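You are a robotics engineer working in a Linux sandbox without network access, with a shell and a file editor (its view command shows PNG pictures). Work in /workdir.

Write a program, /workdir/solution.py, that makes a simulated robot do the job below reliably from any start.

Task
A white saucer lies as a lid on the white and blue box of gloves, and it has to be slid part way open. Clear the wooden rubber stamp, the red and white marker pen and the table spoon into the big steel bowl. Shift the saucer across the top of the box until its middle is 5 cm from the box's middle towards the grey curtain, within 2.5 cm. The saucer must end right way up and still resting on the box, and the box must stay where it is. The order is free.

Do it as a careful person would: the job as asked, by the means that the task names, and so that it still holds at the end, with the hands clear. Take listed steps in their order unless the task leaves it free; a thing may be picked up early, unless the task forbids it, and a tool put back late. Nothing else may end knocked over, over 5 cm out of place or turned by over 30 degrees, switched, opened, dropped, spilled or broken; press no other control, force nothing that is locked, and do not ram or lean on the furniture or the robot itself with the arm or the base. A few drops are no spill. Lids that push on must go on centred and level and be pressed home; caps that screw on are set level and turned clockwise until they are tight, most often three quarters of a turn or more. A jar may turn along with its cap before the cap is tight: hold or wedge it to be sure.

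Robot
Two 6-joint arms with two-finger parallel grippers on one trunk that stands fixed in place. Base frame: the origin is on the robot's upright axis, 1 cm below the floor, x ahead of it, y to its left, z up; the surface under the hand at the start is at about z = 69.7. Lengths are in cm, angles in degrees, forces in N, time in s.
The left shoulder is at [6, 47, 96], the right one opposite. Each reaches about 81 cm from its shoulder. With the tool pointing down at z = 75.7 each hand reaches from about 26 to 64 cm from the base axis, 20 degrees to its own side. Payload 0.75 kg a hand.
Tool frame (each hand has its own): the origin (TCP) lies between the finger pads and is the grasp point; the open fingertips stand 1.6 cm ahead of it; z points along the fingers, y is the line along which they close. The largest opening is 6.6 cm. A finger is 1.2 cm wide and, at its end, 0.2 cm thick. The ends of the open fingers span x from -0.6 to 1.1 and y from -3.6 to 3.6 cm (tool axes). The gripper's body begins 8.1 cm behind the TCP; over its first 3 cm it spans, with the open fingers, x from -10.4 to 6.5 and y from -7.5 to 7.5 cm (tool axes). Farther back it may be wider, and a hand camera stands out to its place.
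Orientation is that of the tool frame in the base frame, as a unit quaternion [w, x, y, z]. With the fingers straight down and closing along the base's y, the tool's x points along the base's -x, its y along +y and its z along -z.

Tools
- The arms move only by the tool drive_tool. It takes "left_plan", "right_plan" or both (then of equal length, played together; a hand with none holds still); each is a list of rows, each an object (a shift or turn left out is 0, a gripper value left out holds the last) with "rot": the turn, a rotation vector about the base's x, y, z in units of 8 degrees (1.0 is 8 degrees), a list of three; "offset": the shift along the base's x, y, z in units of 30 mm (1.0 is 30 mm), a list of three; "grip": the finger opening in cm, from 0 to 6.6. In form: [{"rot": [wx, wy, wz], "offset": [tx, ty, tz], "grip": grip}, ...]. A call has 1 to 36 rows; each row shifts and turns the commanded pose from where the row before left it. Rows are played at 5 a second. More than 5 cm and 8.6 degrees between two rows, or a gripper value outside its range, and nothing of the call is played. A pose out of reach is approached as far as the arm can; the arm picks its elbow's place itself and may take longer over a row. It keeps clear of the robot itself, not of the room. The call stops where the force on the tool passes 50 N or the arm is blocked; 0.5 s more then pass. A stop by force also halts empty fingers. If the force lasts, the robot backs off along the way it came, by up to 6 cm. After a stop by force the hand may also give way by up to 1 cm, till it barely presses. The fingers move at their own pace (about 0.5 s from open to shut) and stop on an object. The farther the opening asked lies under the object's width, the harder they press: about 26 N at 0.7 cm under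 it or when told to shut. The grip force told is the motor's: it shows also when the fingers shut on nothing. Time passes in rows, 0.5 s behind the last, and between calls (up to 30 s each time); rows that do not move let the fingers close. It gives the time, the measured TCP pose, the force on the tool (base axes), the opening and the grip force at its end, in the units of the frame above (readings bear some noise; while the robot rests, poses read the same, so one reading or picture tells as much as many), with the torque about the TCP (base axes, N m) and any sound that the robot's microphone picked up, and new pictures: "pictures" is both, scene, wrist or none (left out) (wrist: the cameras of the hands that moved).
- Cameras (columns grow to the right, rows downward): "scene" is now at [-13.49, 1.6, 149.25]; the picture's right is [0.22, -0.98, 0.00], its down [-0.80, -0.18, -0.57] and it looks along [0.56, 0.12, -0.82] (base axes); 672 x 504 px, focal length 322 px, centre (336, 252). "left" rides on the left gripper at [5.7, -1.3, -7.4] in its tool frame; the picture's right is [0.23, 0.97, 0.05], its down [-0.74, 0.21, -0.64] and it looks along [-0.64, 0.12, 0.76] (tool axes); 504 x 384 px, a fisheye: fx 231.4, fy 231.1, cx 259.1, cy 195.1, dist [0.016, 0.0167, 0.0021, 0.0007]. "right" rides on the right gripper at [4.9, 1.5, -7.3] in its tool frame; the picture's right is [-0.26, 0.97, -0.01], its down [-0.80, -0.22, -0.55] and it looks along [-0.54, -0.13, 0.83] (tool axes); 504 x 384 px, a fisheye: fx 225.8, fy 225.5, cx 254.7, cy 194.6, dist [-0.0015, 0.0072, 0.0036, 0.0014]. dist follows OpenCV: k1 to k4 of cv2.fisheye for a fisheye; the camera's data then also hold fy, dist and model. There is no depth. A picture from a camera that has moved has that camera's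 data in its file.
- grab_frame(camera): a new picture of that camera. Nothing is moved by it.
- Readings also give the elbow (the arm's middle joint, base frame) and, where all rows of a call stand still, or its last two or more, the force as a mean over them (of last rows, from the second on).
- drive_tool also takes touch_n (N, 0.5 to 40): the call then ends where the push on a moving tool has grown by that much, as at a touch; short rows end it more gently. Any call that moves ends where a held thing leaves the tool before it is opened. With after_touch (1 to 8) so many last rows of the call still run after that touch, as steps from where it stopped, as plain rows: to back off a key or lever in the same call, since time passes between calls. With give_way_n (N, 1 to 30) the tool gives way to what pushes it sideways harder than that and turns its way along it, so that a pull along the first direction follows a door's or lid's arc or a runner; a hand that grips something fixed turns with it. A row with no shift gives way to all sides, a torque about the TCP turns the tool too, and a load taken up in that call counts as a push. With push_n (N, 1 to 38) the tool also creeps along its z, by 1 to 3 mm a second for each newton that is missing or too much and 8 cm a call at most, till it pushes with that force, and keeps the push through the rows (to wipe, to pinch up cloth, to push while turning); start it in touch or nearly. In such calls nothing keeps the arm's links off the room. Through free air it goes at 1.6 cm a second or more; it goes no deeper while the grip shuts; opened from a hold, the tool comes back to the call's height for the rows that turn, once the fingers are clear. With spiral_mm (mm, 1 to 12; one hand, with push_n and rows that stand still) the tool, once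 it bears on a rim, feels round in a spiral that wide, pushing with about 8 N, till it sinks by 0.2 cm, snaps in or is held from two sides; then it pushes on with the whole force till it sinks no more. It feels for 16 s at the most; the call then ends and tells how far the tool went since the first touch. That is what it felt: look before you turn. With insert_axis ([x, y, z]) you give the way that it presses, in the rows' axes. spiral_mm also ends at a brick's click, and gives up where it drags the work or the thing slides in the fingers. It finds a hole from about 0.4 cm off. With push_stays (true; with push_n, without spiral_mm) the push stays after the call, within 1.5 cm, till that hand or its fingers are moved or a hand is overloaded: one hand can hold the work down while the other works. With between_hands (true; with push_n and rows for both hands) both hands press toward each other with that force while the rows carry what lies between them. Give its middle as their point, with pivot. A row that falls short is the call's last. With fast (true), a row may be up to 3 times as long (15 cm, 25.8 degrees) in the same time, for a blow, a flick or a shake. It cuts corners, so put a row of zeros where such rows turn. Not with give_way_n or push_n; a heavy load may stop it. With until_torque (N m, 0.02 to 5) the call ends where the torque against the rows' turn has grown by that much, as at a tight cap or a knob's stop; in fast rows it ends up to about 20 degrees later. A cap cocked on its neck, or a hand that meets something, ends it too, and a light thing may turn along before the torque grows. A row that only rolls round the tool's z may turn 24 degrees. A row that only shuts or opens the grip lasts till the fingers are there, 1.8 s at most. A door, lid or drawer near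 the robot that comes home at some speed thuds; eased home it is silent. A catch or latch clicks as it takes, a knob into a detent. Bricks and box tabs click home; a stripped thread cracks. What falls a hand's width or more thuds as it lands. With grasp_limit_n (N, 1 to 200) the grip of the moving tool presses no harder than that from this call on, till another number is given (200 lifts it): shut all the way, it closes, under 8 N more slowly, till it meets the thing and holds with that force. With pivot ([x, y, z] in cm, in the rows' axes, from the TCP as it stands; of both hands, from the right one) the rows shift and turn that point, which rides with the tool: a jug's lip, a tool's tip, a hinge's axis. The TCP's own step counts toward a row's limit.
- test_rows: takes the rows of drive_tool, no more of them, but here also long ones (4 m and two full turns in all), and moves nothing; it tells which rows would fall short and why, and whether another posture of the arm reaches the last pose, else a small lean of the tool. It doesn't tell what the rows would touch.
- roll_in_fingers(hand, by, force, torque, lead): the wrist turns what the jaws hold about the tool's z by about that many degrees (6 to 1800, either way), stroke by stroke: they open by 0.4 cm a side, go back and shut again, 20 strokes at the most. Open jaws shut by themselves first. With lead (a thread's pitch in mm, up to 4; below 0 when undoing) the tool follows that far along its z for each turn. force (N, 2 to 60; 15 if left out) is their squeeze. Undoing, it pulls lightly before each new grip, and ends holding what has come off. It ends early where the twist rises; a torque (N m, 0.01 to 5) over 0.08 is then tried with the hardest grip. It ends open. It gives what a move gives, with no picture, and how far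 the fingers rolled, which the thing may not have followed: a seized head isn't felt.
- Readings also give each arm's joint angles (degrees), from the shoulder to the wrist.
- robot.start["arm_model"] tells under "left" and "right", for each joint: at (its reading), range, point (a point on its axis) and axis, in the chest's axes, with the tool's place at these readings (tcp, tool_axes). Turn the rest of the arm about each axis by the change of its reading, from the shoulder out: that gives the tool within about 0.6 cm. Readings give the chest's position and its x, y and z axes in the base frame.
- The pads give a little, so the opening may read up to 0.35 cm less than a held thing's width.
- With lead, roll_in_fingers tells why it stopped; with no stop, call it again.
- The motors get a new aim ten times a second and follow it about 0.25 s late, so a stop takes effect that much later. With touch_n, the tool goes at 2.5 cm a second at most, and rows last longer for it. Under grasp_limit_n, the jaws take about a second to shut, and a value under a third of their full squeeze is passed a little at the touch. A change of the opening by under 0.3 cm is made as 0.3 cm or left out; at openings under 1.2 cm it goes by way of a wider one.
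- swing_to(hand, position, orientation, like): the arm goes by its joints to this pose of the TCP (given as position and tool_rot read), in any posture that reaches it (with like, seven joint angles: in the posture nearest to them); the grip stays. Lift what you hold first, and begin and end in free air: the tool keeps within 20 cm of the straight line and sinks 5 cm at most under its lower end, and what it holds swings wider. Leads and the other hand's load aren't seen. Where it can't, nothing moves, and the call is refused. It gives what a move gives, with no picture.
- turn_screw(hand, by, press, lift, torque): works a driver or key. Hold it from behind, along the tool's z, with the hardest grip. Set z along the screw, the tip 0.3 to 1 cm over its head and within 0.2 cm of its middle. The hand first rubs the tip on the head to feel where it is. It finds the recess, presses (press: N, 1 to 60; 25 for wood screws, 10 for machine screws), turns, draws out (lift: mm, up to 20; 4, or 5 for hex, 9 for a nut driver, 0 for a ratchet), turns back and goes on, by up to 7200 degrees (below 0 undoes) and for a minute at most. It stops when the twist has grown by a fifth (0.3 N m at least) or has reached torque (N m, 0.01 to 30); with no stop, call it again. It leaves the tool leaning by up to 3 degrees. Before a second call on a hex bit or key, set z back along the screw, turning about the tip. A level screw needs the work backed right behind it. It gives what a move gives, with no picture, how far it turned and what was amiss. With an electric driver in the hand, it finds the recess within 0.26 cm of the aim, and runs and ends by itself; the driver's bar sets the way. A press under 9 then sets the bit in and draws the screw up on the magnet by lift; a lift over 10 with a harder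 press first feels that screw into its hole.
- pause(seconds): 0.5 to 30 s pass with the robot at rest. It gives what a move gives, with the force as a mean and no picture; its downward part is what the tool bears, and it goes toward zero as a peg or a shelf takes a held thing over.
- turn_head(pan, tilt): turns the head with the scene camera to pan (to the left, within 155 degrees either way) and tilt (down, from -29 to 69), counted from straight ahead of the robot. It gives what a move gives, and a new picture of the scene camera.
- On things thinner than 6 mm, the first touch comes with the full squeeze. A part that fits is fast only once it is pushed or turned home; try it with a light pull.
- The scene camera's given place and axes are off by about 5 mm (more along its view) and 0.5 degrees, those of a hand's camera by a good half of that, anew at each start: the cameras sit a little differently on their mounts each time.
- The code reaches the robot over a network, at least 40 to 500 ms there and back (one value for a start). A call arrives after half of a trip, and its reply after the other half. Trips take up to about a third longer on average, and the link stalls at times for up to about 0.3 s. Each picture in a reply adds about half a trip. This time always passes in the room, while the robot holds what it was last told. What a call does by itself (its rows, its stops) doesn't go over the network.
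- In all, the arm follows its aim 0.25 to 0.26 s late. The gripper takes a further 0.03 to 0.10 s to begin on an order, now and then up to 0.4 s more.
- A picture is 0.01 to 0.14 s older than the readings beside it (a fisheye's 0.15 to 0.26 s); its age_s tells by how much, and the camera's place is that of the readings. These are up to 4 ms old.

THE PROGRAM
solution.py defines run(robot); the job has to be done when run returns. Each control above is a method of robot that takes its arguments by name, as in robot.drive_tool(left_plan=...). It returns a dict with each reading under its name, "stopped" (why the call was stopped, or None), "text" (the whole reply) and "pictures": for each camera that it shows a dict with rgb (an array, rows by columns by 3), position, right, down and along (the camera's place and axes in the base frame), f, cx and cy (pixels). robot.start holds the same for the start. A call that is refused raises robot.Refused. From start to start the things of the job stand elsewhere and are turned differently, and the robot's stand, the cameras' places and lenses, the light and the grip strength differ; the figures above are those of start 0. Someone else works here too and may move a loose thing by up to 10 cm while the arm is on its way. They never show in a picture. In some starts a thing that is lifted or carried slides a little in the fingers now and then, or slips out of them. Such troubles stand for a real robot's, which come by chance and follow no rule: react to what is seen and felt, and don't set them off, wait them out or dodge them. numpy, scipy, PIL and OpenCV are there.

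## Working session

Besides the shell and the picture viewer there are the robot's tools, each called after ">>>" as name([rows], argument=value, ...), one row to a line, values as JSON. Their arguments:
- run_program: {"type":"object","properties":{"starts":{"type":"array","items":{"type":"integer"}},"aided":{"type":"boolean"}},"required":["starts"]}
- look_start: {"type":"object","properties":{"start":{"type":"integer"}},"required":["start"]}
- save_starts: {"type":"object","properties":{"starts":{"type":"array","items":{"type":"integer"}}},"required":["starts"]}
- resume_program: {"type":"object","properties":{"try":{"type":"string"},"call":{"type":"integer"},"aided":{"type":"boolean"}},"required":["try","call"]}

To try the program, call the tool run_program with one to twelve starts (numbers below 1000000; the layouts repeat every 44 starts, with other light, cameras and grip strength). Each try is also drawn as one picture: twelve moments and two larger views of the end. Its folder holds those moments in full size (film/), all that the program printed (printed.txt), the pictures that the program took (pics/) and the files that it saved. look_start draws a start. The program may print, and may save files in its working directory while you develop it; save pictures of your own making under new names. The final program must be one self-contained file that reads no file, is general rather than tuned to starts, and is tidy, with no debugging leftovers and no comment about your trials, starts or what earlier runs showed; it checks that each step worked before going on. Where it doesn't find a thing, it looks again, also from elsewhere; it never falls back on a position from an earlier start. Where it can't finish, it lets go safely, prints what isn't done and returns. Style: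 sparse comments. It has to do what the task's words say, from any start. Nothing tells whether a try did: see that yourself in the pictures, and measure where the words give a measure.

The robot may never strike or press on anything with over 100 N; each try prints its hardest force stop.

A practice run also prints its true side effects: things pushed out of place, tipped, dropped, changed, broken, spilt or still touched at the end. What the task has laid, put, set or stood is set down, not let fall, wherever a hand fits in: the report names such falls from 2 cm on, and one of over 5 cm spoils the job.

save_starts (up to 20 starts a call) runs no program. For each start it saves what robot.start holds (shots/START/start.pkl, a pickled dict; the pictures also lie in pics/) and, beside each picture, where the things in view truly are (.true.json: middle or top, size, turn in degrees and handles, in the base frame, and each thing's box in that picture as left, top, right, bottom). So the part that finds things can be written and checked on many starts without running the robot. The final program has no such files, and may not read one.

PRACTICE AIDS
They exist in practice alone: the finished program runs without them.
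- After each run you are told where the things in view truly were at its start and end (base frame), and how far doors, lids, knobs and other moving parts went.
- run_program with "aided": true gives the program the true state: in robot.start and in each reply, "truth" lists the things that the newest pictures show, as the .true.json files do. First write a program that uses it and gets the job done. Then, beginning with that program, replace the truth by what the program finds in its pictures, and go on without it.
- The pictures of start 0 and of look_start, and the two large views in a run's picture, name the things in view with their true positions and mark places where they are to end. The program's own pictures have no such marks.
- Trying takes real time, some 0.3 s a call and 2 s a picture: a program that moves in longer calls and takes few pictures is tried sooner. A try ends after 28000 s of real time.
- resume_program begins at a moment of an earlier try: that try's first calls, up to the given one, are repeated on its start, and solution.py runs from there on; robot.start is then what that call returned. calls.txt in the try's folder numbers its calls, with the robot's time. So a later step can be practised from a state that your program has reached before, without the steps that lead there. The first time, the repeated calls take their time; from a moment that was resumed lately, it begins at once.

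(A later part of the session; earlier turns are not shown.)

```bash
cd /workdir/dev; wc -l p1_vision.py p2_hand.py p3_job.py logger.py; cat p3_job.py | head -420
```

```text
  280 p1_vision.py
  243 p2_hand.py
  685 p3_job.py
   46 logger.py
 1254 total


# ---------------------------------------------------------------- the job

@dataclass
class Handling:
    width: float  # where it is held
    opening: float  # added to the width on the way in
    along: tuple  # least, best and greatest place for the fingers along its axis
    height: float  # of the fingertips over the surface that it rests on
    balls: np.ndarray  # its body as rows of (x, y, z, radius)


def balls(xs, z, radius, y=0.0):
    return np.stack(np.broadcast_arrays(np.asarray(xs, float), y, z, radius), -1)


HANDLING = {
    'marker': Handling(1.7, 1.2, (-4.3, 0, 4.3), 0, balls(np.linspace(-5.8, 5.8, 9), 0.85, 0.85)),
    'spoon': Handling(0.7, 1.5, (-5, -2.5, -1), 0,
                      np.r_[balls([-8.7, -6, -3, 0, 3, 8.6], [0.3, 0.4, 0.8, 1.2, 1.4, 0.9], 0.3),
                            balls([6], 0.9, 0.9), balls([6, 6], 1.0, 0.3, [-1.5, 1.5])]),
    'stamp': Handling(2.9, 3.0, (0, 0, 0), KNOB_H - 1.7,
                      np.r_[balls([0, 0], [KNOB_H, 3.4], [KNOB_R, 0.9]),
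                            balls([-2.1, 0, 2.1], 0.9, 0.9, 0.6), balls([-2.1, 0, 2.1], 0.9, 0.9, -0.6)]),
    'fallen stamp': Handling(1.6, 3.2, (0, 0, 0), 0,
                             np.r_[balls([2.25, -0.3], 1.45, [KNOB_R, 0.9]), balls([-2.5] * 3, 1.4, 1.4, [-1.6, 0, 1.6])]),
}
FORMS = {'stamp': ('stamp', 'fallen stamp'), 'marker': ('marker',), 'spoon': ('spoon',)}

# The gripper behind its fingers: rail, hand camera, bracket and wrist.
BODY = np.array([(x, y, z) for x in (-2.2, 2.2) for y in (-7.5, -4, 4, 7.5) for z in (-8.5, -11)]
                + [(6.5, y, z) for y in (-2, 2) for z in (-6.6, -9)]
                + [(x, y, z) for x in (-7, -11) for y in (-2.5, 2.5) for z in (-9.5, -14)]
                + [(x, y, z) for x, y in oval(3.2, 6) for z in (-14, -18, -22)])
TRUNK_FRONT, TRUNK_TOP = 18.5, 82.5
PARK = {'left': np.array([27, 42, 108, 0, 0, 0.0]), 'right': np.array([27, -42, 108, 0, 0, 0.0])}
WORK_CENTRE, WORK_REACH = np.array([45.0, 0.0]), (26, 36)
SLIDE = 5.0
SURE = 0.55
RELEASE_GAP = 1.6


def optimum(cost, low, high, count=2400):
    """Minimise a cost that takes many candidates at once, by ever narrower sampling."""
    random = np.random.default_rng(0)
    low, high = np.array(low, float), np.array(high, float)
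    trials = random.uniform(low, high, (count, len(low)))
    for spread in (0.1, 0.06, 0.04, 0.02, 0.01):
        kept = trials[np.argsort(cost(trials))[:count // 60]]
        moved = random.normal(np.repeat(kept, 15, 0), spread * (high - low))
        trials = np.r_[kept, np.clip(moved, low, high)]
    costs = cost(trials)
    return trials[costs.argmin()], costs.min()


def lack(value, wanted):
    return np.maximum(wanted - value, 0) ** 2


def corner_distance(*outside):
    outside = np.stack(np.broadcast_arrays(*outside), -1)
    return norm(outside.clip(0)) + outside.max(-1).clip(None, 0)


def posed(xy, z, yaw, lean_along, lean_across):
    """Poses whose lean is given along and across their own heading."""
    along, across = heading(yaw), heading(yaw + 90)
    return np.stack(np.broadcast_arrays(*xy.T, z, yaw, *(lean_along * along + lean_across * across)), -1)


class Job:
    def __init__(self, robot):
        self.robot, self.reply = robot, robot.start
        self.left, self.right = Hand(self, 'left'), Hand(self, 'right')
        self.table, self.scale = FLOOR + TABLE_H, 1.0
        self.scene_shift = np.zeros(3)
        self.seen = {}
        self.released = {}  # what was let go in the bowl, as balls around the bowl's axis
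        self.reluctance = {}  # grows with each try of a hand at a thing
        self.looked_at, self.upset = None, False
        self.saucer_place, self.pushes = None, 0

    # ------------------------------------------------------------ where things are

    @property
    def box_top(self):
        return self.table + BOX[2] * self.scale

    def scene(self):
        return View(self.robot.grab_frame(camera='scene')['pictures']['scene'], self.scene_shift)

    def on_box(self, xy, margin=0.0):
        box = self.seen['box']
        return (np.abs(turned(xy - box.xy, -box.yaw)) < BOX[:2] * self.scale / 2 + margin).all(-1)

    def near(self, name, xy, radius):
        return norm(xy - self.seen[name].xy) < radius * self.scale

    def in_bowl(self, thing):
        return self.near('bowl', thing.xy, 7.5) and thing.z > self.table

    def update(self, view, name, reach, turn=0):
        found = view.find(self.seen[name], self.scale, reach, turn)
        if found.match >= SURE:
            self.seen[name] = found
        note('update', found)
        return found.match >= SURE

    def find_fixtures(self, view):
        box = view.find(Sighting('box', WORK_CENTRE, self.table), self.scale, WORK_REACH, 30)
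        self.seen = {'box': box, 'saucer': view.find(Sighting('saucer', box.xy, self.box_top), self.scale, 8),
                     'bowl': view.find(Sighting('bowl', WORK_CENTRE, self.table), self.scale, WORK_REACH),
                     'tub': view.find(Sighting('tub', box.xy + [8, -24], self.table), self.scale, (20, 12))}
        note('survey', self.scale, self.table, *self.seen.values())
        return min(box.match + 0.1, self.seen['saucer'].match, self.seen['bowl'].match) >= SURE

    def first_look(self):
        """The bowl's apparent size gives the workplace's scale, and with it a first guess of the table's height."""
        for pan, tilt in ((0, 55), (-12, 48), (12, 60)):
            self.reply = self.robot.turn_head(pan=pan, tilt=tilt)
            view = View(self.reply['pictures']['scene'])
            self.scale, centre = 1.02, WORK_CENTRE
            for reach, step, spread in ((WORK_REACH, 0.4, span(0.17, 0.012)), (3, 0.1, span(0.04, 0.002))):
                scales = self.scale + spread
                bowls = view.scan('bowl', centre, reach, step, [(FLOOR + TABLE_H * s, s, 0) for s in scales])
                centre = best_of(bowls).xy
                self.scale = np.average(scales, weights=[lack(best_of(bowls).score - b.score, 0.06) for b in bowls])
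            self.table = FLOOR + TABLE_H * self.scale
            if self.find_fixtures(view):
                return view
        raise Trouble('the bowl, the box and the saucer are not all in view')

    def feel_table(self):
        def pose(c):
            return posed(c[..., :2], self.table, c[..., 2], 0, 0)

        def cost(hand, c):
            return (self.awkwardness(hand, pose(c)) + 0.2 * lack(self.finger_room(pose(c), 0), 7)
                    + 0.1 * norm(c[:, :2] - self.seen['box'].xy))

        plans = [(hand, *optimum(lambda c: cost(hand, c), (24, -26, -60), (44, 20, 60))) for hand in (self.right, self.left)]
        hand, spot, _ = min(plans, key=lambda plan: plan[2])
        goal = pose(spot)
        hand.grip(1.3)
        self.travel(hand, goal + 3 * UP)
        felt, height = hand.lower(goal - 4 * UP), hand.tip[2]
        note('table', hand.side, spot, height - self.table)
        hand.nudge(5 * UP[:3])
        hand.grip(OPEN)
        if not felt or height - self.table > 2.4:
            raise Trouble('the table was not felt where it should be')
        return height

    def survey(self):
        """Measure the workplace, and line the head camera up with a hand's."""
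        for hand in (self.left, self.right):
            hand.follow(hand.pose + UP * max(0, PARK[hand.side][2] - hand.pose[2]), PARK[hand.side])
        view = self.first_look()
        self.find_things(view)
        felt = self.feel_table()
        self.scale *= np.sqrt((view.position[2] - felt) / (view.position[2] - self.table))
        self.table = felt
        self.find_fixtures(view)
        self.find_things(view)
        saucer = self.seen['saucer']
        lean = self.right.within_reach(posed(saucer.xy, saucer.z + 10, 0, 0, 0))[4:]
        over = backed(np.r_[saucer.xy, saucer.z, 20, lean], 14)
        self.approach(self.right, over, over)
        close = self.right.view().find(saucer, self.scale, 4)
        note('shift', close, close.xy - saucer.xy)
        if close.match >= SURE:
            self.scene_shift[:2] = 0.6 * (close.xy - saucer.xy)
        return True

    def search(self, view, name, centre, reach):
        """The best sighting of a loose thing on any surface that could bear it and that the camera can see."""
        def sight_line(xy, height):
            return xy + (view.position[:2] - xy) * height * self.scale / (view.position[2] - self.table)

        def on_saucer(xy):
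            return self.near('saucer', xy, 4)

        def on_table(xy):
            hidden = [self.near('bowl', sight_line(xy, h), r) for r, h in zip(BOWL_R, BOWL_H)]
            hidden += [self.near('tub', sight_line(xy, h), TUB_FOOT_R) for h in (0, TUB_H / 2, TUB_H)]
            hidden += [self.on_box(xy), self.on_box(sight_line(xy, BOX[2] - 1))]
            return ~np.any(hidden, 0)

        surfaces = [(self.table, on_table), (self.box_top, lambda xy: self.on_box(xy, 1) & ~on_saucer(xy)),
                    (self.box_top + (0.6 if name == 'stamp' else 1.3) * self.scale, on_saucer)]
        if name != 'spoon':
            surfaces.append((self.table + (0.4 if name == 'stamp' else 2.4), lambda xy: self.near('bowl', xy, 6)))
        grid = centre + np.stack(np.meshgrid(*(span(r, 0.5) for r in np.broadcast_to(reach, 2))), -1)
        found = []
        for z, allowed in surfaces:
            area = grid[allowed(grid)]
            for form in FORMS[name] if len(area) else ():
                guess = Sighting(form, (area.min(0) + area.max(0)) / 2, z)
                found.append(view.find(guess, self.scale, np.ptp(area, axis=0) / 2, 90 if form == 'stamp' else 180, allowed))
        note('search', *found)
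        found = [f for f in found if min(f.score, f.match) >= SURE + 0.04 * (name == 'spoon')]
        return best_of(found) if found else None

    def look_around(self):
        self.park()
        if self.looked_at is self.reply:
            return
        self.looked_at, view = self.reply, self.scene()
        self.update(view, 'bowl', 14)
        self.update(view, 'box', 12, 20)
        self.update(view, 'saucer', 12)
        self.find_things(view)

    def find_things(self, view):
        for name in FORMS:
            found = self.search(view, name, WORK_CENTRE, WORK_REACH)
            if found:
                self.seen[name] = found
            else:
                self.seen.pop(name, None)

    def locate(self, name):
        """Unless the head camera has seen a thing clearly, look all over the table with the hands' cameras."""
        found = self.seen.get(name)
        spots = [(self.right, (x, y)) for x, y in ((28, -22), (28, -4), (45, -6), (60, -8))]
        spots += [(self.left, (x, y)) for x, y in ((28, 14), (58, 12))]
        for hand, spot in spots:
            if found and found.match > SURE + 0.09:
                break
            over = posed(np.add(spot, (8, 0)), self.table + 24, 0, 0, 0)
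            self.approach(hand, over, over)
            sightings = [s for s in (found, self.search(hand.view(), name, np.array(spot), 16)) if s]
            found = max(sightings, key=lambda s: s.match, default=None)
        if not found:
            raise Trouble('it is nowhere to be seen')
        self.seen[name] = found
        return found

    # ------------------------------------------------------------ keeping clear

    def distance(self, points, skip=()):
        """From points to the nearest obstacle other than the table."""
        xy, s = points[..., :2], self.scale
        z = points[..., 2] - self.table
        far = [corner_distance(points[..., 0] - TRUNK_FRONT, points[..., 2] - TRUNK_TOP)]
        for name, thing in self.seen.items():
            if name in skip:
                continue
            r = norm(xy - thing.xy)
            if name == 'box':
                side = np.abs(turned(xy - thing.xy, -thing.yaw)) - BOX[:2] * s / 2
                far.append(corner_distance(side[..., 0], side[..., 1], z - BOX[2] * s))
            elif name == 'saucer':
                far.append(corner_distance(r - SAUCER_R * s, np.abs(z - (BOX[2] + SAUCER_H - 0.5) * s) - 0.5))
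            elif name == 'tub':
                far.append(corner_distance(r - np.interp(z / s, [0, TUB_H], [TUB_FOOT_R, TUB_R]) * s, z - TUB_H * s) - 1.5)
            elif name == 'bowl':
                wall = 0.8 * (r - np.interp(z / s, BOWL_H, BOWL_R) * s)
                far.append(corner_distance(-wall if 'inside' in skip else wall, z - BOWL_H[-1] * s))
            else:
                body = HANDLING[thing.model].balls * s
                far += [norm(points - centre) - radius for centre, radius in zip(thing.points(body), body[:, 3])]
        for name in self.released.keys() - self.seen.keys():
            far += [norm(points - [*self.seen['bowl'].xy, 0] - ball[:3]) - ball[3] for ball in self.released[name]]
        return np.min(far, 0)

    def crowding(self, hand, poses):
        """A cost for how near the gripper's body and the forearm come to anything, and the wrist to its limits."""
        body = placed(poses, BODY)
        far = np.minimum(self.distance(body, ('bowl',)), body[..., 2] - self.table)
        outside = self.distance(body, self.seen.keys() - {'bowl'})
        inside = self.distance(body, self.seen.keys() - {'bowl'} | {'inside'})
        far = np.minimum(far, np.where(self.near('bowl', poses[..., None, :2], 9), np.maximum(inside, outside), outside))
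        joints = hand.joints(poses)
        elbow, wrist, _ = hand.links(joints)
        far = np.minimum(far.min(-1), self.distance(np.linspace(wrist, elbow, 9)).min(0) - 3)
        limits = lack(joints[:, 4], 20) + lack(-joints[:, 4], -115) + 0.3 * lack(-np.abs(joints[:, 5]), -145)
        return 0.25 * lack(far, 4) + lack(far, 2.5) + 4 * lack(far, 1.0) + 0.1 * limits

    def awkwardness(self, hand, poses):
        return self.crowding(hand, poses) + 3 * lack(-np.maximum(*hand.overreach(poses)), 1.0)

    def finger_room(self, poses, opening, skip=()):
        return self.distance(placed(poses, np.r_[finger(opening, 1), finger(opening, -1)]), skip).min(-1)

    def load_room(self, hand, poses, skip=()):
        return (self.distance(placed(poses, hand.load[:, :3]), skip) - hand.load[:, 3]).min(-1)

    def descent_room(self, hand, poses, skip=()):
        """For the load on its way down, and for the fingers on their way down and up again."""
        rooms = [self.load_room(hand, poses + rise * UP, skip) for rise in (0, 3, 6.5)]
        opening = 2 * hand.load[:, 3].max() + RELEASE_GAP
        rooms += [self.finger_room(poses + rise * UP, opening, skip) for rise in (0, 5)]
        return np.min(rooms, 0)

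    def travel(self, hand, goal):
        """Go up, across and down to a pose, no higher than the obstacles demand."""
        if goal is not PARK[hand.side]:
            self.park(self.left if hand is self.right else self.right)
        here, goal = hand.pose, hand.unwound(goal)
        routes = []
        for z in min(here[2], goal[2]) + np.arange(0, 36, 2.5):
            start, end = (pose + UP * max(z - pose[2], 0) for pose in (here, goal))
            for via in (None, (30, -10), (30, 5), (40, -3)):
                middle = [] if via is None else [np.r_[via, (start[2:] + end[2:]) / 2]]
                routes.append([start, *middle, end, goal])

        def cost(route):
            poses = hand.path(route, 2.0)
            room = self.finger_room(poses, hand.opening)
            if hand.held_width:
                room = np.minimum(room, self.load_room(hand, poses))
            low = lack(poses[:, 2] - self.table, 22 * ramp(np.abs(poses[:, 1]), 15, 30))
            return (self.crowding(hand, poses) + lack(room, 3.5) + 0.02 * low + 0.15).sum()

        hand.follow(*min(routes, key=cost))

    def park(self, *hands):
        for hand in hands or (self.left, self.right):
            if norm(hand.pose - PARK[hand.side]) > 8:
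                self.travel(hand, PARK[hand.side])

    def headroom(self, hand, poses):
        return sum(self.crowding(hand, hand.within_reach(poses + rise * UP)) for rise in (5, 10))

    def approach(self, hand, pose, target):
        """Travel to about a pose, to where there is room to go on to a target."""
        def cost(shifts):
            poses = pose + np.pad(shifts, ((0, 0), (0, 3)))
            onward = sum(self.crowding(hand, hand.within_reach(poses + k * (target - poses))) for k in (0, 0.4))
            return onward + self.headroom(hand, poses) + 0.1 * norm(shifts) ** 2

        shift, _ = optimum(cost, (-5, -5, -2), (5, 5, 2), 400)
        note('approach', shift)
        self.travel(hand, pose + np.r_[shift, 0, 0, 0])

    # ------------------------------------------------------------ picking up

    def grasp_pose(self, thing, choice):
        along, turn, lean_along, lean_across = np.moveaxis(choice, -1, 0)
        how = HANDLING[thing.model]
        turn = turn if thing.model == 'stamp' else 180 * np.round(turn / 180)
        xy = thing.xy + np.multiply.outer(along * self.scale, heading(thing.yaw))
        lower_corner = ((how.width * self.scale + how.opening) / 2 * np.abs(heading(lean_across)[1])
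                        + 0.6 * np.abs(heading(lean_along)[1]))
        z = thing.z + (how.height * self.scale or lower_corner)
        if thing.model == 'stamp':
            return backed(posed(xy, thing.z + KNOB_H * self.scale, thing.yaw + turn, lean_along, lean_across), -1.7)
        return posed(xy, z, thing.yaw + turn, lean_along, lean_across)

    def grasp_cost(self, hand, name, thing, choices):
        how = HANDLING[thing.model]
        poses = self.grasp_pose(thing, choices)
        below = [n for n, top in (('box', self.table + 3), ('saucer', self.box_top + 0.2)) if thing.z > top]
        room = self.finger_room(poses, how.width * self.scale + how.opening, (name, *below))
        across = 12 if thing.model == 'stamp' else 7
        return (self.awkwardness(hand, poses) + 0.3 * self.headroom(hand, poses)
                + 6 * lack(room, 0.8) + 0.08 * (choices[:, 0] - how.along[1]) ** 2
                + (choices[:, 2] / 14) ** 2 + (choices[:, 3] / across) ** 2
                + 0.5 * (thing.model == 'spoon') * (np.abs(choices[:, 1]) > 90))

    def model_load(self, hand, thing, pose):
        body, axes = HANDLING[thing.model].balls * self.scale, tool_axes(pose)
        hand.load = np.c_[(thing.points(body) - pose[:3]) @ axes + TIP, body[:, 3]]
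        hand.load_up = axes[2]

    def plan_grasp(self, name):
        """Choose a hand and a grasp; what the right hand takes must go by way of the table to the left."""
        thing = self.seen[name]
        least, _, greatest = HANDLING[thing.model].along
        plans = []
        for hand in (self.left, self.right):
            choice, cost = optimum(lambda c: self.grasp_cost(hand, name, thing, c), (least, -180, -35, -30), (greatest, 180, 35, 30))
            self.model_load(hand, thing, self.grasp_pose(thing, choice))
            detour = 2.2 + 0.5 * self.table_spot(hand, (name,))[1] if hand is self.right else 0
            plans.append((cost + detour + self.reluctance[hand], cost, hand, choice))
        _, cost, hand, choice = min(plans, key=lambda plan: plan[0])
        self.reluctance[hand] += 5 if hand is self.right else 1
        note('plan', name, hand.side[0], choice.round(1), cost)
        if cost > 40:
            raise Trouble('no hand has room to take it')
        return hand, choice

    def aim(self, hand, name, choice):
        """Bring the open fingers over a thing by the hand's camera; tell whether it still lay as planned."""
        thing = self.seen[name]
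        grasp = self.grasp_pose(thing, choice)
        self.approach(hand, backed(grasp, 13), grasp)
        view = hand.view()
        found = view.find(thing, self.scale, 3.5, 20)
        note('far', found)
        if found.match < SURE + 0.1:
            found = self.search(view, name, thing.xy, 13) or found
            if found.match < (SURE - 0.1 if thing.match > SURE + 0.1 else SURE):
                raise Trouble('it is no longer there')
            if found.model != thing.model or norm(found.xy - thing.xy) > 3.5 or abs(wrap(found.yaw - thing.yaw)) > 20:
                self.seen[name] = found
                return None
            found.yaw = thing.yaw + wrap(found.yaw - thing.yaw)
        least = min(SURE, found.match - 0.1)
        hovers = (4.8 if name == 'stamp' else 3.6 + 3.3 * abs(heading(choice[3])[1])) + np.arange(7)
        rooms = [self.finger_room(backed(self.grasp_pose(found, choice), h), OPEN, (name,)) for h in hovers]
        hover = hovers[np.minimum(rooms, 1.2).argmax()]
        for _ in range(4):
            grasp = self.grasp_pose(found, choice)
            hand.settle(backed(grasp, hover), 0.5)
            last, found = found, hand.view().find(found, self.scale, 2.4, 10, stretch=0.075)
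            note('near', found, hand.tip, hover)
            if found.match < least:
                raise Trouble('it is no longer there')
            off = np.abs(turned(found.xy - last.xy, -grasp[3]))
            if off[0] < 1.5 and off[1] < 0.8 and abs(found.yaw - last.yaw) < 6:
                break
        return found, hover

    def pick(self, name):
        for _ in range(3):
            hand, choice = self.plan_grasp(name)
            aimed = self.aim(hand, name, choice)
```

```bash
cd /workdir/dev; sed -n 420,700p p3_job.py
```

```text
            aimed = self.aim(hand, name, choice)
            if aimed:
                break
        else:
            raise Trouble('it does not stay in one place')
        thing, hover = aimed
        self.seen[name] = thing
        how = HANDLING[thing.model]
        width = how.width * self.scale
        grasp = self.grasp_pose(thing, choice)
        hand.grip(width + how.opening)
        hand.settle(backed(grasp, hover - 0.7), 0.25)
        hand.settle(backed(grasp, 1.9))
        if how.height:
            hand.settle(grasp, 0.25)
        else:
            hand.lower(backed(grasp, -2))
            above = hand.tip[2] - grasp[2]
            note('down', above, hand.tip - grasp[:3], grasp)
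            if above > 1.0:
                raise Trouble('the fingers met something on the way down')
            thing = replace(thing, z=thing.z + above)
        hand.grip(0)
        note('grip', hand.opening, hand.reading('finger_force'), hand.tip - grasp[:3])
        if hand.opening < 0.4 * width - 0.22:
            raise Trouble('the fingers closed on nothing')
        hand.held_width = hand.opening
        self.model_load(hand, thing, hand.pose)
        del self.seen[name]
        hand.nudge(5 * UP[:3], pace=1.0)
        note('lifted', hand.opening)
        return hand

    # ------------------------------------------------------------ putting down

    def resting(self, hand, poses, floor):
        """The poses at the height at which the load meets a floor, given as a function of xy."""
        points = placed(poses, hand.load[:, :3])
        rise = floor(points[..., :2]) + hand.load[:, 3] - points[..., 2]
        return poses + UP * rise.max(-1)[..., None]

    def tilting(self, hand, poses):
        """A cost for how far the load leans from the way it lay; a tall one may lean least."""
        up = np.degrees(tool_axes(poses)[:, 2] - hand.load_up)
        tall = np.ptp(hand.load[:, :3] @ hand.load_up) > 4
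        return (norm(up) / 3) ** 2 if tall else (up[:, 0] / 15) ** 2 + (up[:, 1] / 20) ** 2

    def let_go(self, hand):
        """Open a little, draw the fingers out, and open them fully above everything low."""
        hand.held_width = None
        hand.drive([{'grip': float(min(OPEN, hand.opening + gap))} for gap in (0.4, 0.8, 1.2, RELEASE_GAP, RELEASE_GAP)])
        hand.follow(backed(hand.pose, 6), pace=1.0)
        hand.nudge(UP[:3] * max(0, self.table + BOWL_H[-1] * self.scale + 4 - hand.tip[2]))
        hand.grip(OPEN)

    def table_spot(self, hand, skip=()):
        """A pose, and its cost, that sets the load on free table where both hands reach."""
        def pose(c):
            return self.resting(hand, posed(c[..., :2], 0, *np.moveaxis(c[..., 2:], -1, 0)), lambda xy: self.table)

        def cost(c):
            poses = pose(c)
            retakes = []
            for turn in (0, 180):
                retake = self.left.within_reach(poses * [1, 1, 1, 1, 0, 0] + [0, 0, 0, turn, 0, 0], 1.0)
                retakes.append(self.crowding(self.left, retake) + (norm(retake[:, 4:]) / 10) ** 2)
            edge = placed(poses, hand.load[:, :3])[..., 0].min(-1) - TRUNK_FRONT
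            room = np.minimum(self.descent_room(hand, poses, skip), self.finger_room(poses + 3 * UP, OPEN, skip) + 1)
            return (self.awkwardness(hand, poses) + np.min(retakes, 0) + 6 * lack(room, 3) + 0.08 * lack(room, 7)
                    + lack(edge, 3.5) + 0.03 * lack(edge, 10) + 4 * self.tilting(hand, poses)
                    + 1e-5 * (hand.roll(poses) - hand.roll(hand.pose)) ** 2)

        choice, total = optimum(cost, (22, -18, -180, -30, -30), (46, 16, 180, 30, 30), 3600)
        return pose(choice), total

    def put_on_table(self, hand):
        goal, _ = self.table_spot(hand)
        note('relay', goal, _, self.descent_room(hand, goal[None])[0])
        self.travel(hand, goal + 5 * UP)
        hand.settle(goal + 2 * UP, 0.5)
        hand.lower(goal - 1.5 * UP)
        self.let_go(hand)

    def put_in_bowl(self, hand, name):
        def pose(c):
            bowl = self.seen['bowl']
            poses = posed(bowl.xy + c[..., :2], 0, *np.moveaxis(c[..., 2:], -1, 0))
            return self.resting(hand, poses, lambda xy: self.table + self.scale * np.interp(
                (norm(xy - bowl.xy) + 0.3) / self.scale, BOWL_R, BOWL_H))

        def cost(c):
            poses = pose(c)
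            points = placed(poses, hand.load[:, :3])
            room = self.descent_room(hand, poses, ('bowl',))
            return (self.awkwardness(hand, poses) + 1.5 * (points[..., 2].mean(-1) - self.table) + self.tilting(hand, poses)
                    + 3 * lack(room, 1.0) + 0.4 * lack(room, 2.2)
                    + 0.3 * (name == 'stamp') * norm(points[..., :2].mean(1) - self.seen['bowl'].xy - [1.3, 0]) ** 2
                    + 1e-5 * (hand.roll(poses) - hand.roll(hand.pose)) ** 2)

        rim = self.table + BOWL_H[-1] * self.scale
        for _ in range(3):
            choice, _ = optimum(cost, (-8, -8, -180, -30, -30), (8, 8, 180, 30, 30))
            goal = pose(choice)
            note('bowl plan', choice, goal)
            self.travel(hand, backed(np.r_[self.seen['bowl'].xy - 3 * heading(goal[3]), rim, goal[3:]], 11))
            bowl = hand.view().find(self.seen['bowl'], self.scale, 14)
            note('bowl far', bowl)
            if bowl.match < SURE - 0.1:
                bowl = self.scene().find(self.seen['bowl'], self.scale, 14)
                if bowl.match < SURE - 0.1:
                    raise Trouble('the bowl is not in view')
            if norm(bowl.xy - self.seen['bowl'].xy) < 4:
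                break
            self.move_bowl(bowl)
        shift = (bowl.xy - self.seen['bowl'].xy) / 2
        hand.settle(np.r_[goal[:2] + shift, goal[2] + 5, goal[3:]], 0.7)
        floor = hand.view().find(Sighting('bowl floor', self.seen['bowl'].xy + shift, self.table), self.scale, 1.6)
        note('bowl near', floor)
        if floor.match >= SURE - 0.1:
            shift = floor.xy - self.seen['bowl'].xy
        body = np.c_[placed(goal, hand.load[:, :3]) - [*self.seen['bowl'].xy, 0], hand.load[:, 3]]
        goal[:2] += shift
        hand.settle(goal + 2.5 * UP, 0.3)
        hand.lower(goal + UP * (-1 if name == 'stamp' else 0.5))
        self.released[name] = body
        self.let_go(hand)

    def move_bowl(self, bowl):
        for name in FORMS:
            if name in self.seen and self.in_bowl(self.seen[name]):
                self.seen[name] = replace(self.seen[name], xy=self.seen[name].xy + bowl.xy - self.seen['bowl'].xy)
        self.seen['bowl'] = bowl

    def free_hands(self):
        """Set down what is held, and get the hands up and open."""
        for hand in (self.left, self.right):
            if norm(hand.pose - PARK[hand.side]) > 8:
                hand.follow(hand.pose + UP * max(2, self.table + 18 * self.scale - hand.pose[2]), pace=1.5)
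            if hand.held_width:
                self.put_on_table(hand)
            elif hand.opening < OPEN - 0.2:
                hand.grip(OPEN)

    def retire(self):
        self.free_hands()
        self.park()
        return True

    def is_cleared(self, name):
        """What was let go in the bowl may lie hidden there, but must not be seen anywhere else."""
        self.look_around()
        thing = self.seen.get(name)
        if name in self.released and not (thing and thing.match > SURE + 0.2):
            return True
        return self.in_bowl(self.locate(name))

    def persist(self, subject, step, tries):
        """Repeat a step until it reports its aim reached, recovering from mishaps on the way."""
        for _ in range(tries):
            try:
                if self.upset:
                    self.free_hands()
                    self.upset = False
                if step():
                    return True
            except (Trouble, self.robot.Refused) as trouble:
                print(f'{subject}: {trouble}')
                self.upset = True
        return False

    def carry(self, name):
        """Bring a thing one stage nearer to the bowl; tell whether it was there already."""
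        if self.is_cleared(name):
            return True
        hand = self.pick(name)
        if hand is self.right:
            self.put_on_table(hand)
        else:
            self.put_in_bowl(hand, name)
        return False

    def clear(self, name):
        self.reluctance = {self.left: 0, self.right: 0}
        return self.persist(name, lambda: self.carry(name), 7)

    # ------------------------------------------------------------ the saucer

    def push_saucer(self, way):
        """Push the rim with both open fingers, which keeps the saucer on its line."""
        saucer, opening, height = self.seen['saucer'], 5.0, 0.7
        ahead = way / norm(way)
        contact = np.sqrt((SAUCER_R * self.scale) ** 2 - (opening / 2 + 0.1) ** 2) + 0.85

        def pose(c, centre, gone):
            turn, lean_along, lean_across = np.moveaxis(c, -1, 0)
            poses = posed(centre + ahead * (gone - contact), self.box_top + SAUCER_H * self.scale,
                          bearing(ahead) + 180 * np.round(turn / 180), lean_along, lean_across)
            return backed(poses, height - SAUCER_H * self.scale)

        def cost(hand, c):
            start, end = pose(c, saucer.xy, -1.2), pose(c, saucer.xy, norm(way))
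            back = -start[:, 4:] @ ahead
            return (self.awkwardness(hand, start) + self.awkwardness(hand, end) + 0.3 * self.headroom(hand, end)
                    + ((back - 8) / 12) ** 2 + (c[:, 2] / 4) ** 2)

        plans = [(hand, *optimum(lambda c: cost(hand, c), (-180, -35, -15), (180, 35, 15))) for hand in (self.right, self.left)]
        hand, choice, total = min(plans, key=lambda plan: plan[2])
        note('push plan', hand.side, choice, total, way)
        if total > 40:
            raise Trouble('no hand has room to push it')
        self.travel(hand, pose(choice, saucer.xy, -1.2) + 9 * UP)
        hand.settle(pose(choice, saucer.xy, -1.2) + 4 * UP, 0.5)
        close = hand.view().find(saucer, self.scale, 3)
        note('saucer near', close)
        if close.match < SURE - 0.1:
            raise Trouble('the saucer is no longer there')
        hand.grip(opening)
        start = pose(choice, close.xy, -1.2)
        hand.settle(start + 1.5 * UP, 0.3)
        above = 0
        if self.on_box(pose(choice, saucer.xy, -1.2)[:2], -1.0):
            start[2] = self.box_top
            felt, above = hand.lower(start - 2.3 * UP), hand.tip[2] - start[2]
            if not felt or above > 1.3:
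                raise Trouble("the box's top was not felt where it should be")
        hand.settle(pose(choice, close.xy, -1.2) + above * UP, 0.2)
        for gone in np.linspace(-1.2, norm(way), int(norm(way) + 1.2) + 2)[1:]:
            hand.follow(pose(choice, close.xy, gone) + above * UP, pace=0.5)
        hand.nudge(np.r_[-1.5 * ahead, 1.5], pace=0.7)
        hand.nudge(7 * UP[:3])
        hand.grip(OPEN)

    def place_saucer(self):
        """Push the saucer towards its place; tell whether it was there already."""
        self.look_around()
        way = self.saucer_place - self.seen['saucer'].xy
        note('way', way)
        if norm(way) < min(0.8 + 0.25 * self.pushes, 1.8):
            return True
        self.pushes += 1
        self.push_saucer(way)
        return False

    def slide_saucer(self):
        """Its place lies along the box, away from the robot, towards the curtain."""
        if any(self.on_box(self.seen[name].xy, 1) for name in FORMS if name in self.seen and name not in self.released):
            print('saucer: loose things on the box are in its way')
            return False
        if not self.pushes:
            self.saucer_place = self.seen['box'].xy + SLIDE * heading(self.seen['box'].yaw)
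        return self.persist('saucer', self.place_saucer, 5)


def run(robot):
    job = Job(robot)
    if not job.persist('survey', job.survey, 3):
        print('Not done: nothing was cleared and the saucer was not slid.')
        return
    # The second round checks the first, and makes good what it finds amiss.
    for _ in range(2):
        undone = [f'the {name} is not in the bowl' for name in FORMS if not job.clear(name)]
        if not job.slide_saucer():
            undone.append('the saucer is not in its place')
    if not job.persist('parking', job.retire, 3):
        undone.append('the hands are not clear')
    print(f"Not done: {'; '.join(undone)}." if undone else 'Done.')
```

```bash
cd /workdir/dev; cat p2_hand.py; for s in 88 100 101 105; do python3 ev.py "017_start$s" | sed 's/PRINT //g; s/plan //g'; done
```

```text
# ---------------------------------------------------------------- the hands
# A pose is (x, y, z, yaw, lean_x, lean_y): the point between the fingertips, the heading
# of a rod that the fingers would hold, and the way (in degrees) that the wrist leans.

TIP = np.array([0.3, 0.0, 1.6])
WRIST = np.array([0.0, 0.0, -20.0])
UPPER_ARM, FOREARM = 30.58, 30.0
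REACH, LIFT_END, SWING_END = 59.1, 70.2, 70.0
# Each joint trails its command by PLAY degrees either way, around a middle that lies SAG lower.
PLAY = np.array([0.12, 1.2, 0.45, 0.15, 0.3, 0.15])
SAG = np.array([0, 1.4, 0.35, 0, 0, 0])
LIFT = np.array([0, 1, 0, 0, 0, 0])
OPEN = 6.6
DOWN = np.diag([-1.0, 1.0, -1.0])
UP = np.array([0, 0, 1.0, 0, 0, 0])


class Trouble(Exception):
    """A step did not work out."""


def tool_axes(poses):
    poses = np.asarray(poses, float)
    zero = 0 * poses[..., 3]
    lean = Rotation.from_rotvec(np.stack([-poses[..., 5], poses[..., 4], zero], -1), degrees=True)
    yaw = Rotation.from_rotvec(np.stack([zero, zero, poses[..., 3]], -1), degrees=True)
    return (lean * yaw).as_matrix() @ DOWN


def placed(poses, points):
    """Points of the tool frame in the base frame."""
    return poses[..., None, :3] + (np.atleast_2d(points) - TIP) @ np.swapaxes(tool_axes(poses), -1, -2)


def backed(poses, distance):
    return np.concatenate([poses[..., :3] - distance * tool_axes(poses)[..., 2], poses[..., 3:]], -1)


def finger(opening, side):
    """Points on the edges of one wedge-shaped finger, in the tool frame."""
    points = []
    for up in (0, 0.8, 1.6, 2.6, 4.0, 5.8):
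        points += [(x, opening / 2 + y, 1.6 - up) for x in (0.9 + 0.28 * up, 0.3, -0.3 - 0.26 * up)
                   for y in (0.08 * up, 0.2 + 0.39 * up)]
    points += [(x, opening / 2 + y, z) for x, z in ((3.2, -4.6), (3.2, -6), (-2.2, -6.5)) for y in (0.5, 2.5)]
    return np.array(points) * [1, side, 1]


def euler(order, angles):
    return Rotation.from_euler(order, angles, degrees=True)


class Hand:
    def __init__(self, job, side):
        self.job, self.side = job, side
        start = job.reply
        self.shoulder = np.array(start['chest position']) + start['arm_model'][side]['point'][1]
        self.lead = np.zeros(6)
        self.held_width = None
        self.load = None  # the held thing as balls (x, y, z, radius) in the tool frame
        self.load_up = None  # the vertical in the tool frame as it was taken
        self.mount_errors = []

    def reading(self, name):
        return self.job.reply[f'{self.side}_{name}']

    @property
    def opening(self):
        return self.reading('opening')

    @property
    def push(self):
        return self.reading('contact_force')[2]

    @property
    def axes(self):
        return Rotation.from_quat(np.roll(self.reading('tool_rot'), -1)).as_matrix()

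    @property
    def tip(self):
        return self.reading('position') + self.axes @ TIP

    @property
    def pose(self):
        up = -self.axes[:, 2]
        lean = np.degrees(np.arccos(min(up[2], 1))) * up[:2] / (norm(up[:2]) + 1e-9)
        level = DOWN @ tool_axes(np.r_[0, 0, 0, 0, lean]).T @ self.axes
        return self.unwound(np.r_[self.tip, bearing(-level[:, 0]), lean])

    def roll(self, poses):
        return wrap(poses[..., 3] - bearing((poses[..., :2] - self.shoulder[:2]).T))

    def unwound(self, poses):
        """The same poses with the yaw in the range that the wrist can turn through."""
        poses = np.array(poses, float)
        poses[..., 3] = bearing((poses[..., :2] - self.shoulder[:2]).T) + self.roll(poses)
        return poses

    def arm(self, poses):
        """The wrist's distance from the shoulder, and the arm's swing, lift and bend."""
        out = placed(poses, WRIST)[..., 0, :] - self.shoulder
        bend = np.arccos(np.clip((norm(out) ** 2 - UPPER_ARM ** 2 - FOREARM ** 2) / (2 * UPPER_ARM * FOREARM), -1, 1))
        lift = np.arccos(out[..., 2] / norm(out)) - np.arctan2(np.sin(bend), UPPER_ARM / FOREARM + np.cos(bend))
        return norm(out), bearing(out.T), np.degrees(lift), np.degrees(bend)

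    def overreach(self, poses):
        """By about how many cm the wrist is too far out for the arm, and too far across for the trunk."""
        stretch, swing, lift, _ = self.arm(poses)
        return np.maximum(stretch - REACH, (lift - LIFT_END) / 3), np.abs(swing) - SWING_END

    def within_reach(self, poses, margin=0):
        """The same poses, leaning as far as the arm's limits demand."""
        poses = np.array(poses, float)
        home = self.shoulder[:2] - poses[..., :2]
        home /= norm(home)[..., None]
        for _ in range(12):
            out, across = np.clip(np.add(self.overreach(poses), margin), 0, 2)[..., None]
            poses[..., 4:] += 2 * (home * out + [1, 0] * across)
        return poses

    def joints(self, poses):
        _, swing, lift, bend = self.arm(poses)
        wrist = euler('ZY', np.stack([swing, lift + bend], -1)).inv() * Rotation.from_matrix(tool_axes(poses))
        return np.concatenate([np.stack([swing, lift, bend], -1), wrist.as_euler('ZYZ', degrees=True)], -1)

    def links(self, joints):
        """The elbow, the wrist and the tool's turn for rows of joint angles."""
        forearm = euler('ZY', np.c_[joints[:, 0], joints[:, 1] + joints[:, 2]])
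        elbow = self.shoulder + euler('ZY', joints[:, :2]).apply([0, 0, UPPER_ARM])
        return elbow, elbow + forearm.apply([0, 0, FOREARM]), forearm * euler('ZYZ', joints[:, 3:])

    def path(self, goals, pace):
        poses = [self.pose]
        for goal in self.unwound(goals):
            change = goal - poses[-1]
            steps = max(1, norm(change[:3]) / pace, (abs(change[3]) + norm(change[4:])) / 6)
            poses += list(np.linspace(poses[-1], goal, int(np.ceil(steps)) + 1)[1:])
        return np.r_[poses[:1], self.within_reach(poses[1:])]

    def rows(self, aims):
        while True:
            _, wrist, turn = self.links(aims - SAG)
            shifts = np.diff(wrist - turn.apply(WRIST), axis=0)
            turns = (turn[1:] * turn[:-1].inv()).as_rotvec(degrees=True)
            wide = np.flatnonzero((norm(shifts) > 4.5) | (norm(turns) > 8))
            if not len(wide):
                return [{'offset': (s / 3).tolist(), 'rot': (t / 8).tolist()} for s, t in zip(shifts, turns)]
            aims = np.insert(aims, wide + 1, (aims[wide] + aims[wide + 1]) / 2, 0)

    def aims(self, goals, pace):
        """Joint commands for a path, which take up each joint's play as it reverses."""
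        joints = self.joints(self.path(goals, pace))
        aims = [joints[0] + self.lead]
        for here, there in zip(joints, joints[1:]):
            last, self.lead = self.lead, np.clip(self.lead + 8 / pace * (there - here), -PLAY, PLAY)
            if np.abs(self.lead - last).max() > 1.5:
                aims.append(here + self.lead)
            aims.append(there + self.lead)
        return np.array(aims)

    def drive(self, rows):
        for first in range(0, len(rows), 36):
            self.job.reply = self.job.robot.drive_tool(**{f'{self.side}_plan': rows[first:first + 36]})
            stopped = self.job.reply['stopped']
            if stopped:
                self.lead = np.zeros(6)
            self.check_hold(stopped)
            if stopped:
                raise Trouble('the arm was stopped')

    def follow(self, *goals, pace=2.5):
        aims = self.aims(goals, pace)
        self.drive(self.rows(aims))
        note('moved', self.pose - self.unwound(goals[-1]))
        if norm(self.tip - goals[-1][:3]) > 4 or (self.tip[2] - goals[-1][2] > 0.8 and self.push > 18):
            self.lead = np.zeros(6)
            self.drive(self.rows(np.r_[aims[-1:], self.joints(self.pose[None])]))
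            raise Trouble('something is in the way')

    def nudge(self, shift, pace=2.5):
        self.follow(self.pose + np.r_[shift, 0, 0, 0], pace=pace)

    def settle(self, goal, within=0.15):
        for _ in range(4):
            self.follow(goal, pace=1.2)
            if norm((goal[:3] - self.tip) * [1, 1, 0.4]) < within:
                break

    def lower(self, end):
        """Step down towards the end, easing off if something comes to bear the hand; tell whether it did."""
        aims, pushes, stalls = self.aims([end], 0.35), [max(self.push, 5)], 0
        for step in range(1, len(aims)):
            height = self.tip[2]
            self.drive(self.rows(aims[step - 1:step + 1]))
            stalls = stalls + 1 if height - self.tip[2] < 0.12 else 0
            note('step', height - self.tip[2], self.push)
            if stalls == 3 or stalls * (self.push - np.median(pushes)) > 6:
                break
            pushes.append(self.push)
        if stalls:
            slack = self.lead * LIFT
            self.lead = self.lead - slack
            self.drive(self.rows(np.array([aims[step], aims[step - stalls] - slack])))
            note('eased', self.tip[2] - height, self.push)
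        return stalls > 0

    def grip(self, opening):
        self.drive([{'grip': float(np.clip(opening, 0, OPEN))}, {}])

    def check_hold(self, stopped):
        if self.held_width and self.opening < 0.5 * self.held_width:
            if stopped or self.opening < 0.04:
                self.held_width = None
                raise Trouble('it slipped out of the fingers')
            # A flat handle has rolled onto its edge; allow for either way.
            self.held_width = self.opening
            rolled = [euler('X', angle).apply(self.load[:, :3] - TIP / 2) + TIP / 2 for angle in (-90, 90)]
            self.load = np.c_[np.concatenate(rolled), np.tile(self.load[:, 3], 2)]

    def view(self):
        picture = self.job.robot.grab_frame(camera=self.side)['pictures'][self.side]
        if self.opening > OPEN - 0.2 and len(self.mount_errors) < 5:
            self.check_mount(picture)
        error = np.median(self.mount_errors, axis=0) if self.mount_errors else np.zeros(3)
        view = View(picture, -self.axes @ error)
        for side in (-1, 1):
            view.hide(self.reading('position') + finger(self.opening - 0.2, side) @ self.axes.T)
        if self.held_width:
            skin = self.load[:, None, :3] + (self.load[:, 3, None, None] + 0.3) * np.r_[np.eye(3), -np.eye(3)]
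            view.hide(self.reading('position') + skin.reshape(-1, 3) @ self.axes.T)
        view.shown = cv2.erode(view.shown, np.ones((7, 7)))
        return view

    def check_mount(self, picture):
        """Measure how far the fingertips appear from where the camera's data put them."""
        into = DOWN @ self.axes.T
        local = dict(picture, position=into @ (picture['position'] - self.tip),
                     **{axis: into @ picture[axis] for axis in ('right', 'down', 'along')})
        tips = best_of(View(local).scan('fingertips', np.zeros(2), 0.7, 0.03, [(z, 1, 0) for z in span(0.8, 0.08)]))
        if tips.score > 0.7:
            self.mount_errors.append(DOWN @ np.r_[tips.xy, tips.z])
== 017_start88 TRUE 1.00 69.7 | 20 stamp l  | 46 *stamp [-0.1,0.2,-0.4] t0 | 51 marker l | 81 *marker [1.3,2.1,-1.2] t98 | 86 spoon l  | 106 *spoon [0.0,0.0,0.1] t13 | 106 STOP stopped in row 5 (left hand): the held thing left the tool; the commanded pose is now the measu | 106 spoon: it slipped out of the fingers | 110 spoon l  | 131 *spoon [3.0,14.9,-11.0] t14 | 131 STOP stopped in row 12 (left hand): the held thing left the tool; the commanded pose is now the meas | 131 spoon: it slipped out of the fingers | 135 spoon l  | 143 *stamp [0.6,0.4,0.0] t0 | 143 *bowl [0.6,0.4,0.0] t0 | 144 *marker [0.6,0.4,0.0] t95 | 150 spoon: the fingers met something on the way down | 154 spoon l  | 162 *stamp [0.8,0.7,0.0] t0 | 162 *marker [0.7,0.6,0.0] t93 | 162 *bowl [0.8,0.6,0.0] t0 | 166 spoon: the fingers met something on the way down | 170 spoon l  | 182 *marker [0.6,0.5,0.2] t90 | 183 *stamp [1.1,0.8,0.8] t8 | 183 *marker [0.9,0.5,0.4] t85 | 183 *bowl [0.9,0.7,0.6] t8 | 189 *stamp [0.9,0.2,-0.7] t2 | 189 *marker [0.7,0.1,-0.5] t91 | 189 *bowl [1.1,0.3,-0.4] t2 | 201 *spoon [-0.1,-0.5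,-1.9] t24 | 206 way [5.07 0.07] | 233 way [0.53 -0.4 ] | 233 way [0.53 -0.4 ] | 233 Done.
== 017_start100 TRUE 0.98 67.8 | 20 stamp r  | 45 stamp l  | 80 marker r | 118 marker l | 148 *marker [3.6,-0.4,-2.4] t134 | 153 spoon r  | 191 spoon l  | 194 *spoon [4.5,3.8,0.0] t14 | 195 *spoon [2.7,2.6,0.0] t1 | 195 spoon: it is no longer there | 198 spoon r  | 209 spoon: the fingers met something on the way down | 213 spoon r  | 224 *stamp [0.3,0.7,0.0] t0 | 224 *marker [0.3,0.7,0.0] t134 | 224 *bowl [0.2,0.8,0.0] t0 | 226 *stamp [0.5,0.8,0.5] t7 | 226 *marker [0.6,1.0,0.6] t133 | 226 *bowl [0.4,0.6,0.4] t7 | 230 *spoon [0.0,0.5,0.0] t17 | 230 spoon: the fingers closed on nothing | 231 *stamp [0.3,1.0,-0.5] t0 | 231 *marker [0.3,0.8,-0.6] t134 | 231 *bowl [0.4,1.2,-0.4] t0 | 234 spoon l  | 249 *marker [0.3,0.6,0.3] t134 | 250 *stamp [0.4,0.8,0.4] t6 | 250 *bowl [0.4,0.7,0.4] t6 | 251 *marker [0.3,1.0,0.5] t133 | 252 *stamp [0.3,0.7,0.3] t11 | 254 *bowl [0.3,0.7,0.3] t12 | 255 *marker [0.3,0.7,0.1] t133 | 256 *spoon [0.3,-0.8,0.0] t17 | 256 spoon: the fingers closed on nothing | 257 *stamp [0.4,1.1,-0.7] t0 | 257 *marker [0.2,0.4,-0.9] t134 | 257 *bowl [0.4,1.3,-0.7] t0 | 260 spoon l  | 279 *spoon [0.2,0.0,0.0] t0 | 279 spoon: the fingers closed on nothing | 283 spoon l  | 305 spoon: the fingers closed on nothing | 309 way [5.04 -0.45] | 337 way [0.5 0.09] | 337 spoon l  | 356 spoon: the fingers closed on nothing | 360 spoon l  | 391 *spoon [0.2,1.8,-1.4] t20 | 396 way [0.5 0.09] | 396 Done.
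== 017_start101 TRUE 1.02 69.3 | 22 stamp r  | 47 stamp l  | 81 marker r | 112 *marker [0.1,0.1,-0.7] t18 | 117 marker l | 120 *marker [-1.2,-6.0,-0.1] t161 | 121 marker: it is no longer there | 128 marker l | 146 *spoon [-0.1,-0.3,0.0] t14 | 154 *stamp [-0.4,0.6,0.3] t7 | 154 *bowl [-0.6,0.7,0.4] t7 | 159 *bowl [-0.1,0.6,0.2] t10 | 162 *stamp [0.1,2.8,-0.1] t7 | 162 *marker [2.3,-0.3,-2.7] t50 | 162 *bowl [-0.8,0.9,-0.2] t7 | 163 *stamp [-0.5,1.5,-0.3] t0 | 163 *marker [-0.7,1.6,-0.2] t55 | 163 *bowl [-0.4,1.2,-0.4] t0 | 167 spoon r  | 195 *spoon [-0.1,-0.2,-0.5] t14 | 200 spoon l  | 222 *stamp [3.0,-1.2,0.0] t0 | 222 *marker [3.0,-1.1,0.0] t55 | 222 *bowl [2.9,-1.1,0.0] t0 | 226 *marker [0.6,-0.1,0.0] t56 | 226 *bowl [0.6,-0.1,0.0] t0 | 227 *stamp [0.7,0.1,0.0] t0 | 234 way [4.88 -0.59] | 262 way [0.15 -0.19] | 262 way [0.15 -0.19] | 262 Done.
== 017_start105 TRUE 1.02 69.3 | 23 stamp l  | 49 *bowl [0.6,0.3,0.0] t0 | 52 *bowl [0.7,0.3,0.0] t0 | 61 marker r | 98 marker l | 128 *marker [0.3,-1.0,-1.2] t47 | 129 *marker [1.2,-2.9,-0.9] t113 | 133 spoon l  | 151 *spoon [0.0,-0.1,0.0] t8 | 151 spoon: the fingers closed on nothing | 152 *spoon [-0.1,0.1,0.0] t2 | 155 spoon l  | 173 *box [0.1,-0.3,-0.1] t0 | 175 spoon: the fingers closed on nothing | 179 spoon l  | 202 spoon: the fingers closed on nothing | 206 spoon l  | 224 spoon: the fingers closed on nothing | 228 spoon r  | 263 spoon l  | 281 *spoon [-0.1,0.7,5.6] t87 | 281 spoon: it slipped out of the fingers | 282 *spoon [-0.2,-0.3,13.9] t87 | 283 *spoon [2.4,4.7,-19.6] t14 | 283 SOUND heard: thud | 285 spoon l  | 302 *spoon [-0.2,-0.7,0.9] t85 | 302 spoon: the fingers closed on nothing | 303 *spoon [-0.4,0.1,18.4] t93 | 304 *spoon [-1.9,-1.0,-19.3] t14 | 304 SOUND heard: thud | 306 way [4.93 -0.1 ] | 335 way [0.2 -0.03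] | 335 spoon l  | 352 *spoon [-0.1,-0.2,0.8] t86 | 352 spoon: the fingers closed on nothing | 353 *spoon [-0.6,0.0,18.1] t88 | 354 *spoon [-3.4,-2.9,-18.9] t17 | 354 SOUND heard: thud | 369 spoon: it is nowhere to be seen | 385 spoon: it is nowhere to be seen | 401 spoon l  | 403 spoon: it is no longer there | 419 spoon: it is nowhere to be seen | 435 spoon: it is nowhere to be seen | 451 spoon: it is nowhere to be seen | 454 way [0.2 -0.03] | 454 Not done: the spoon is not in the bowl.
```

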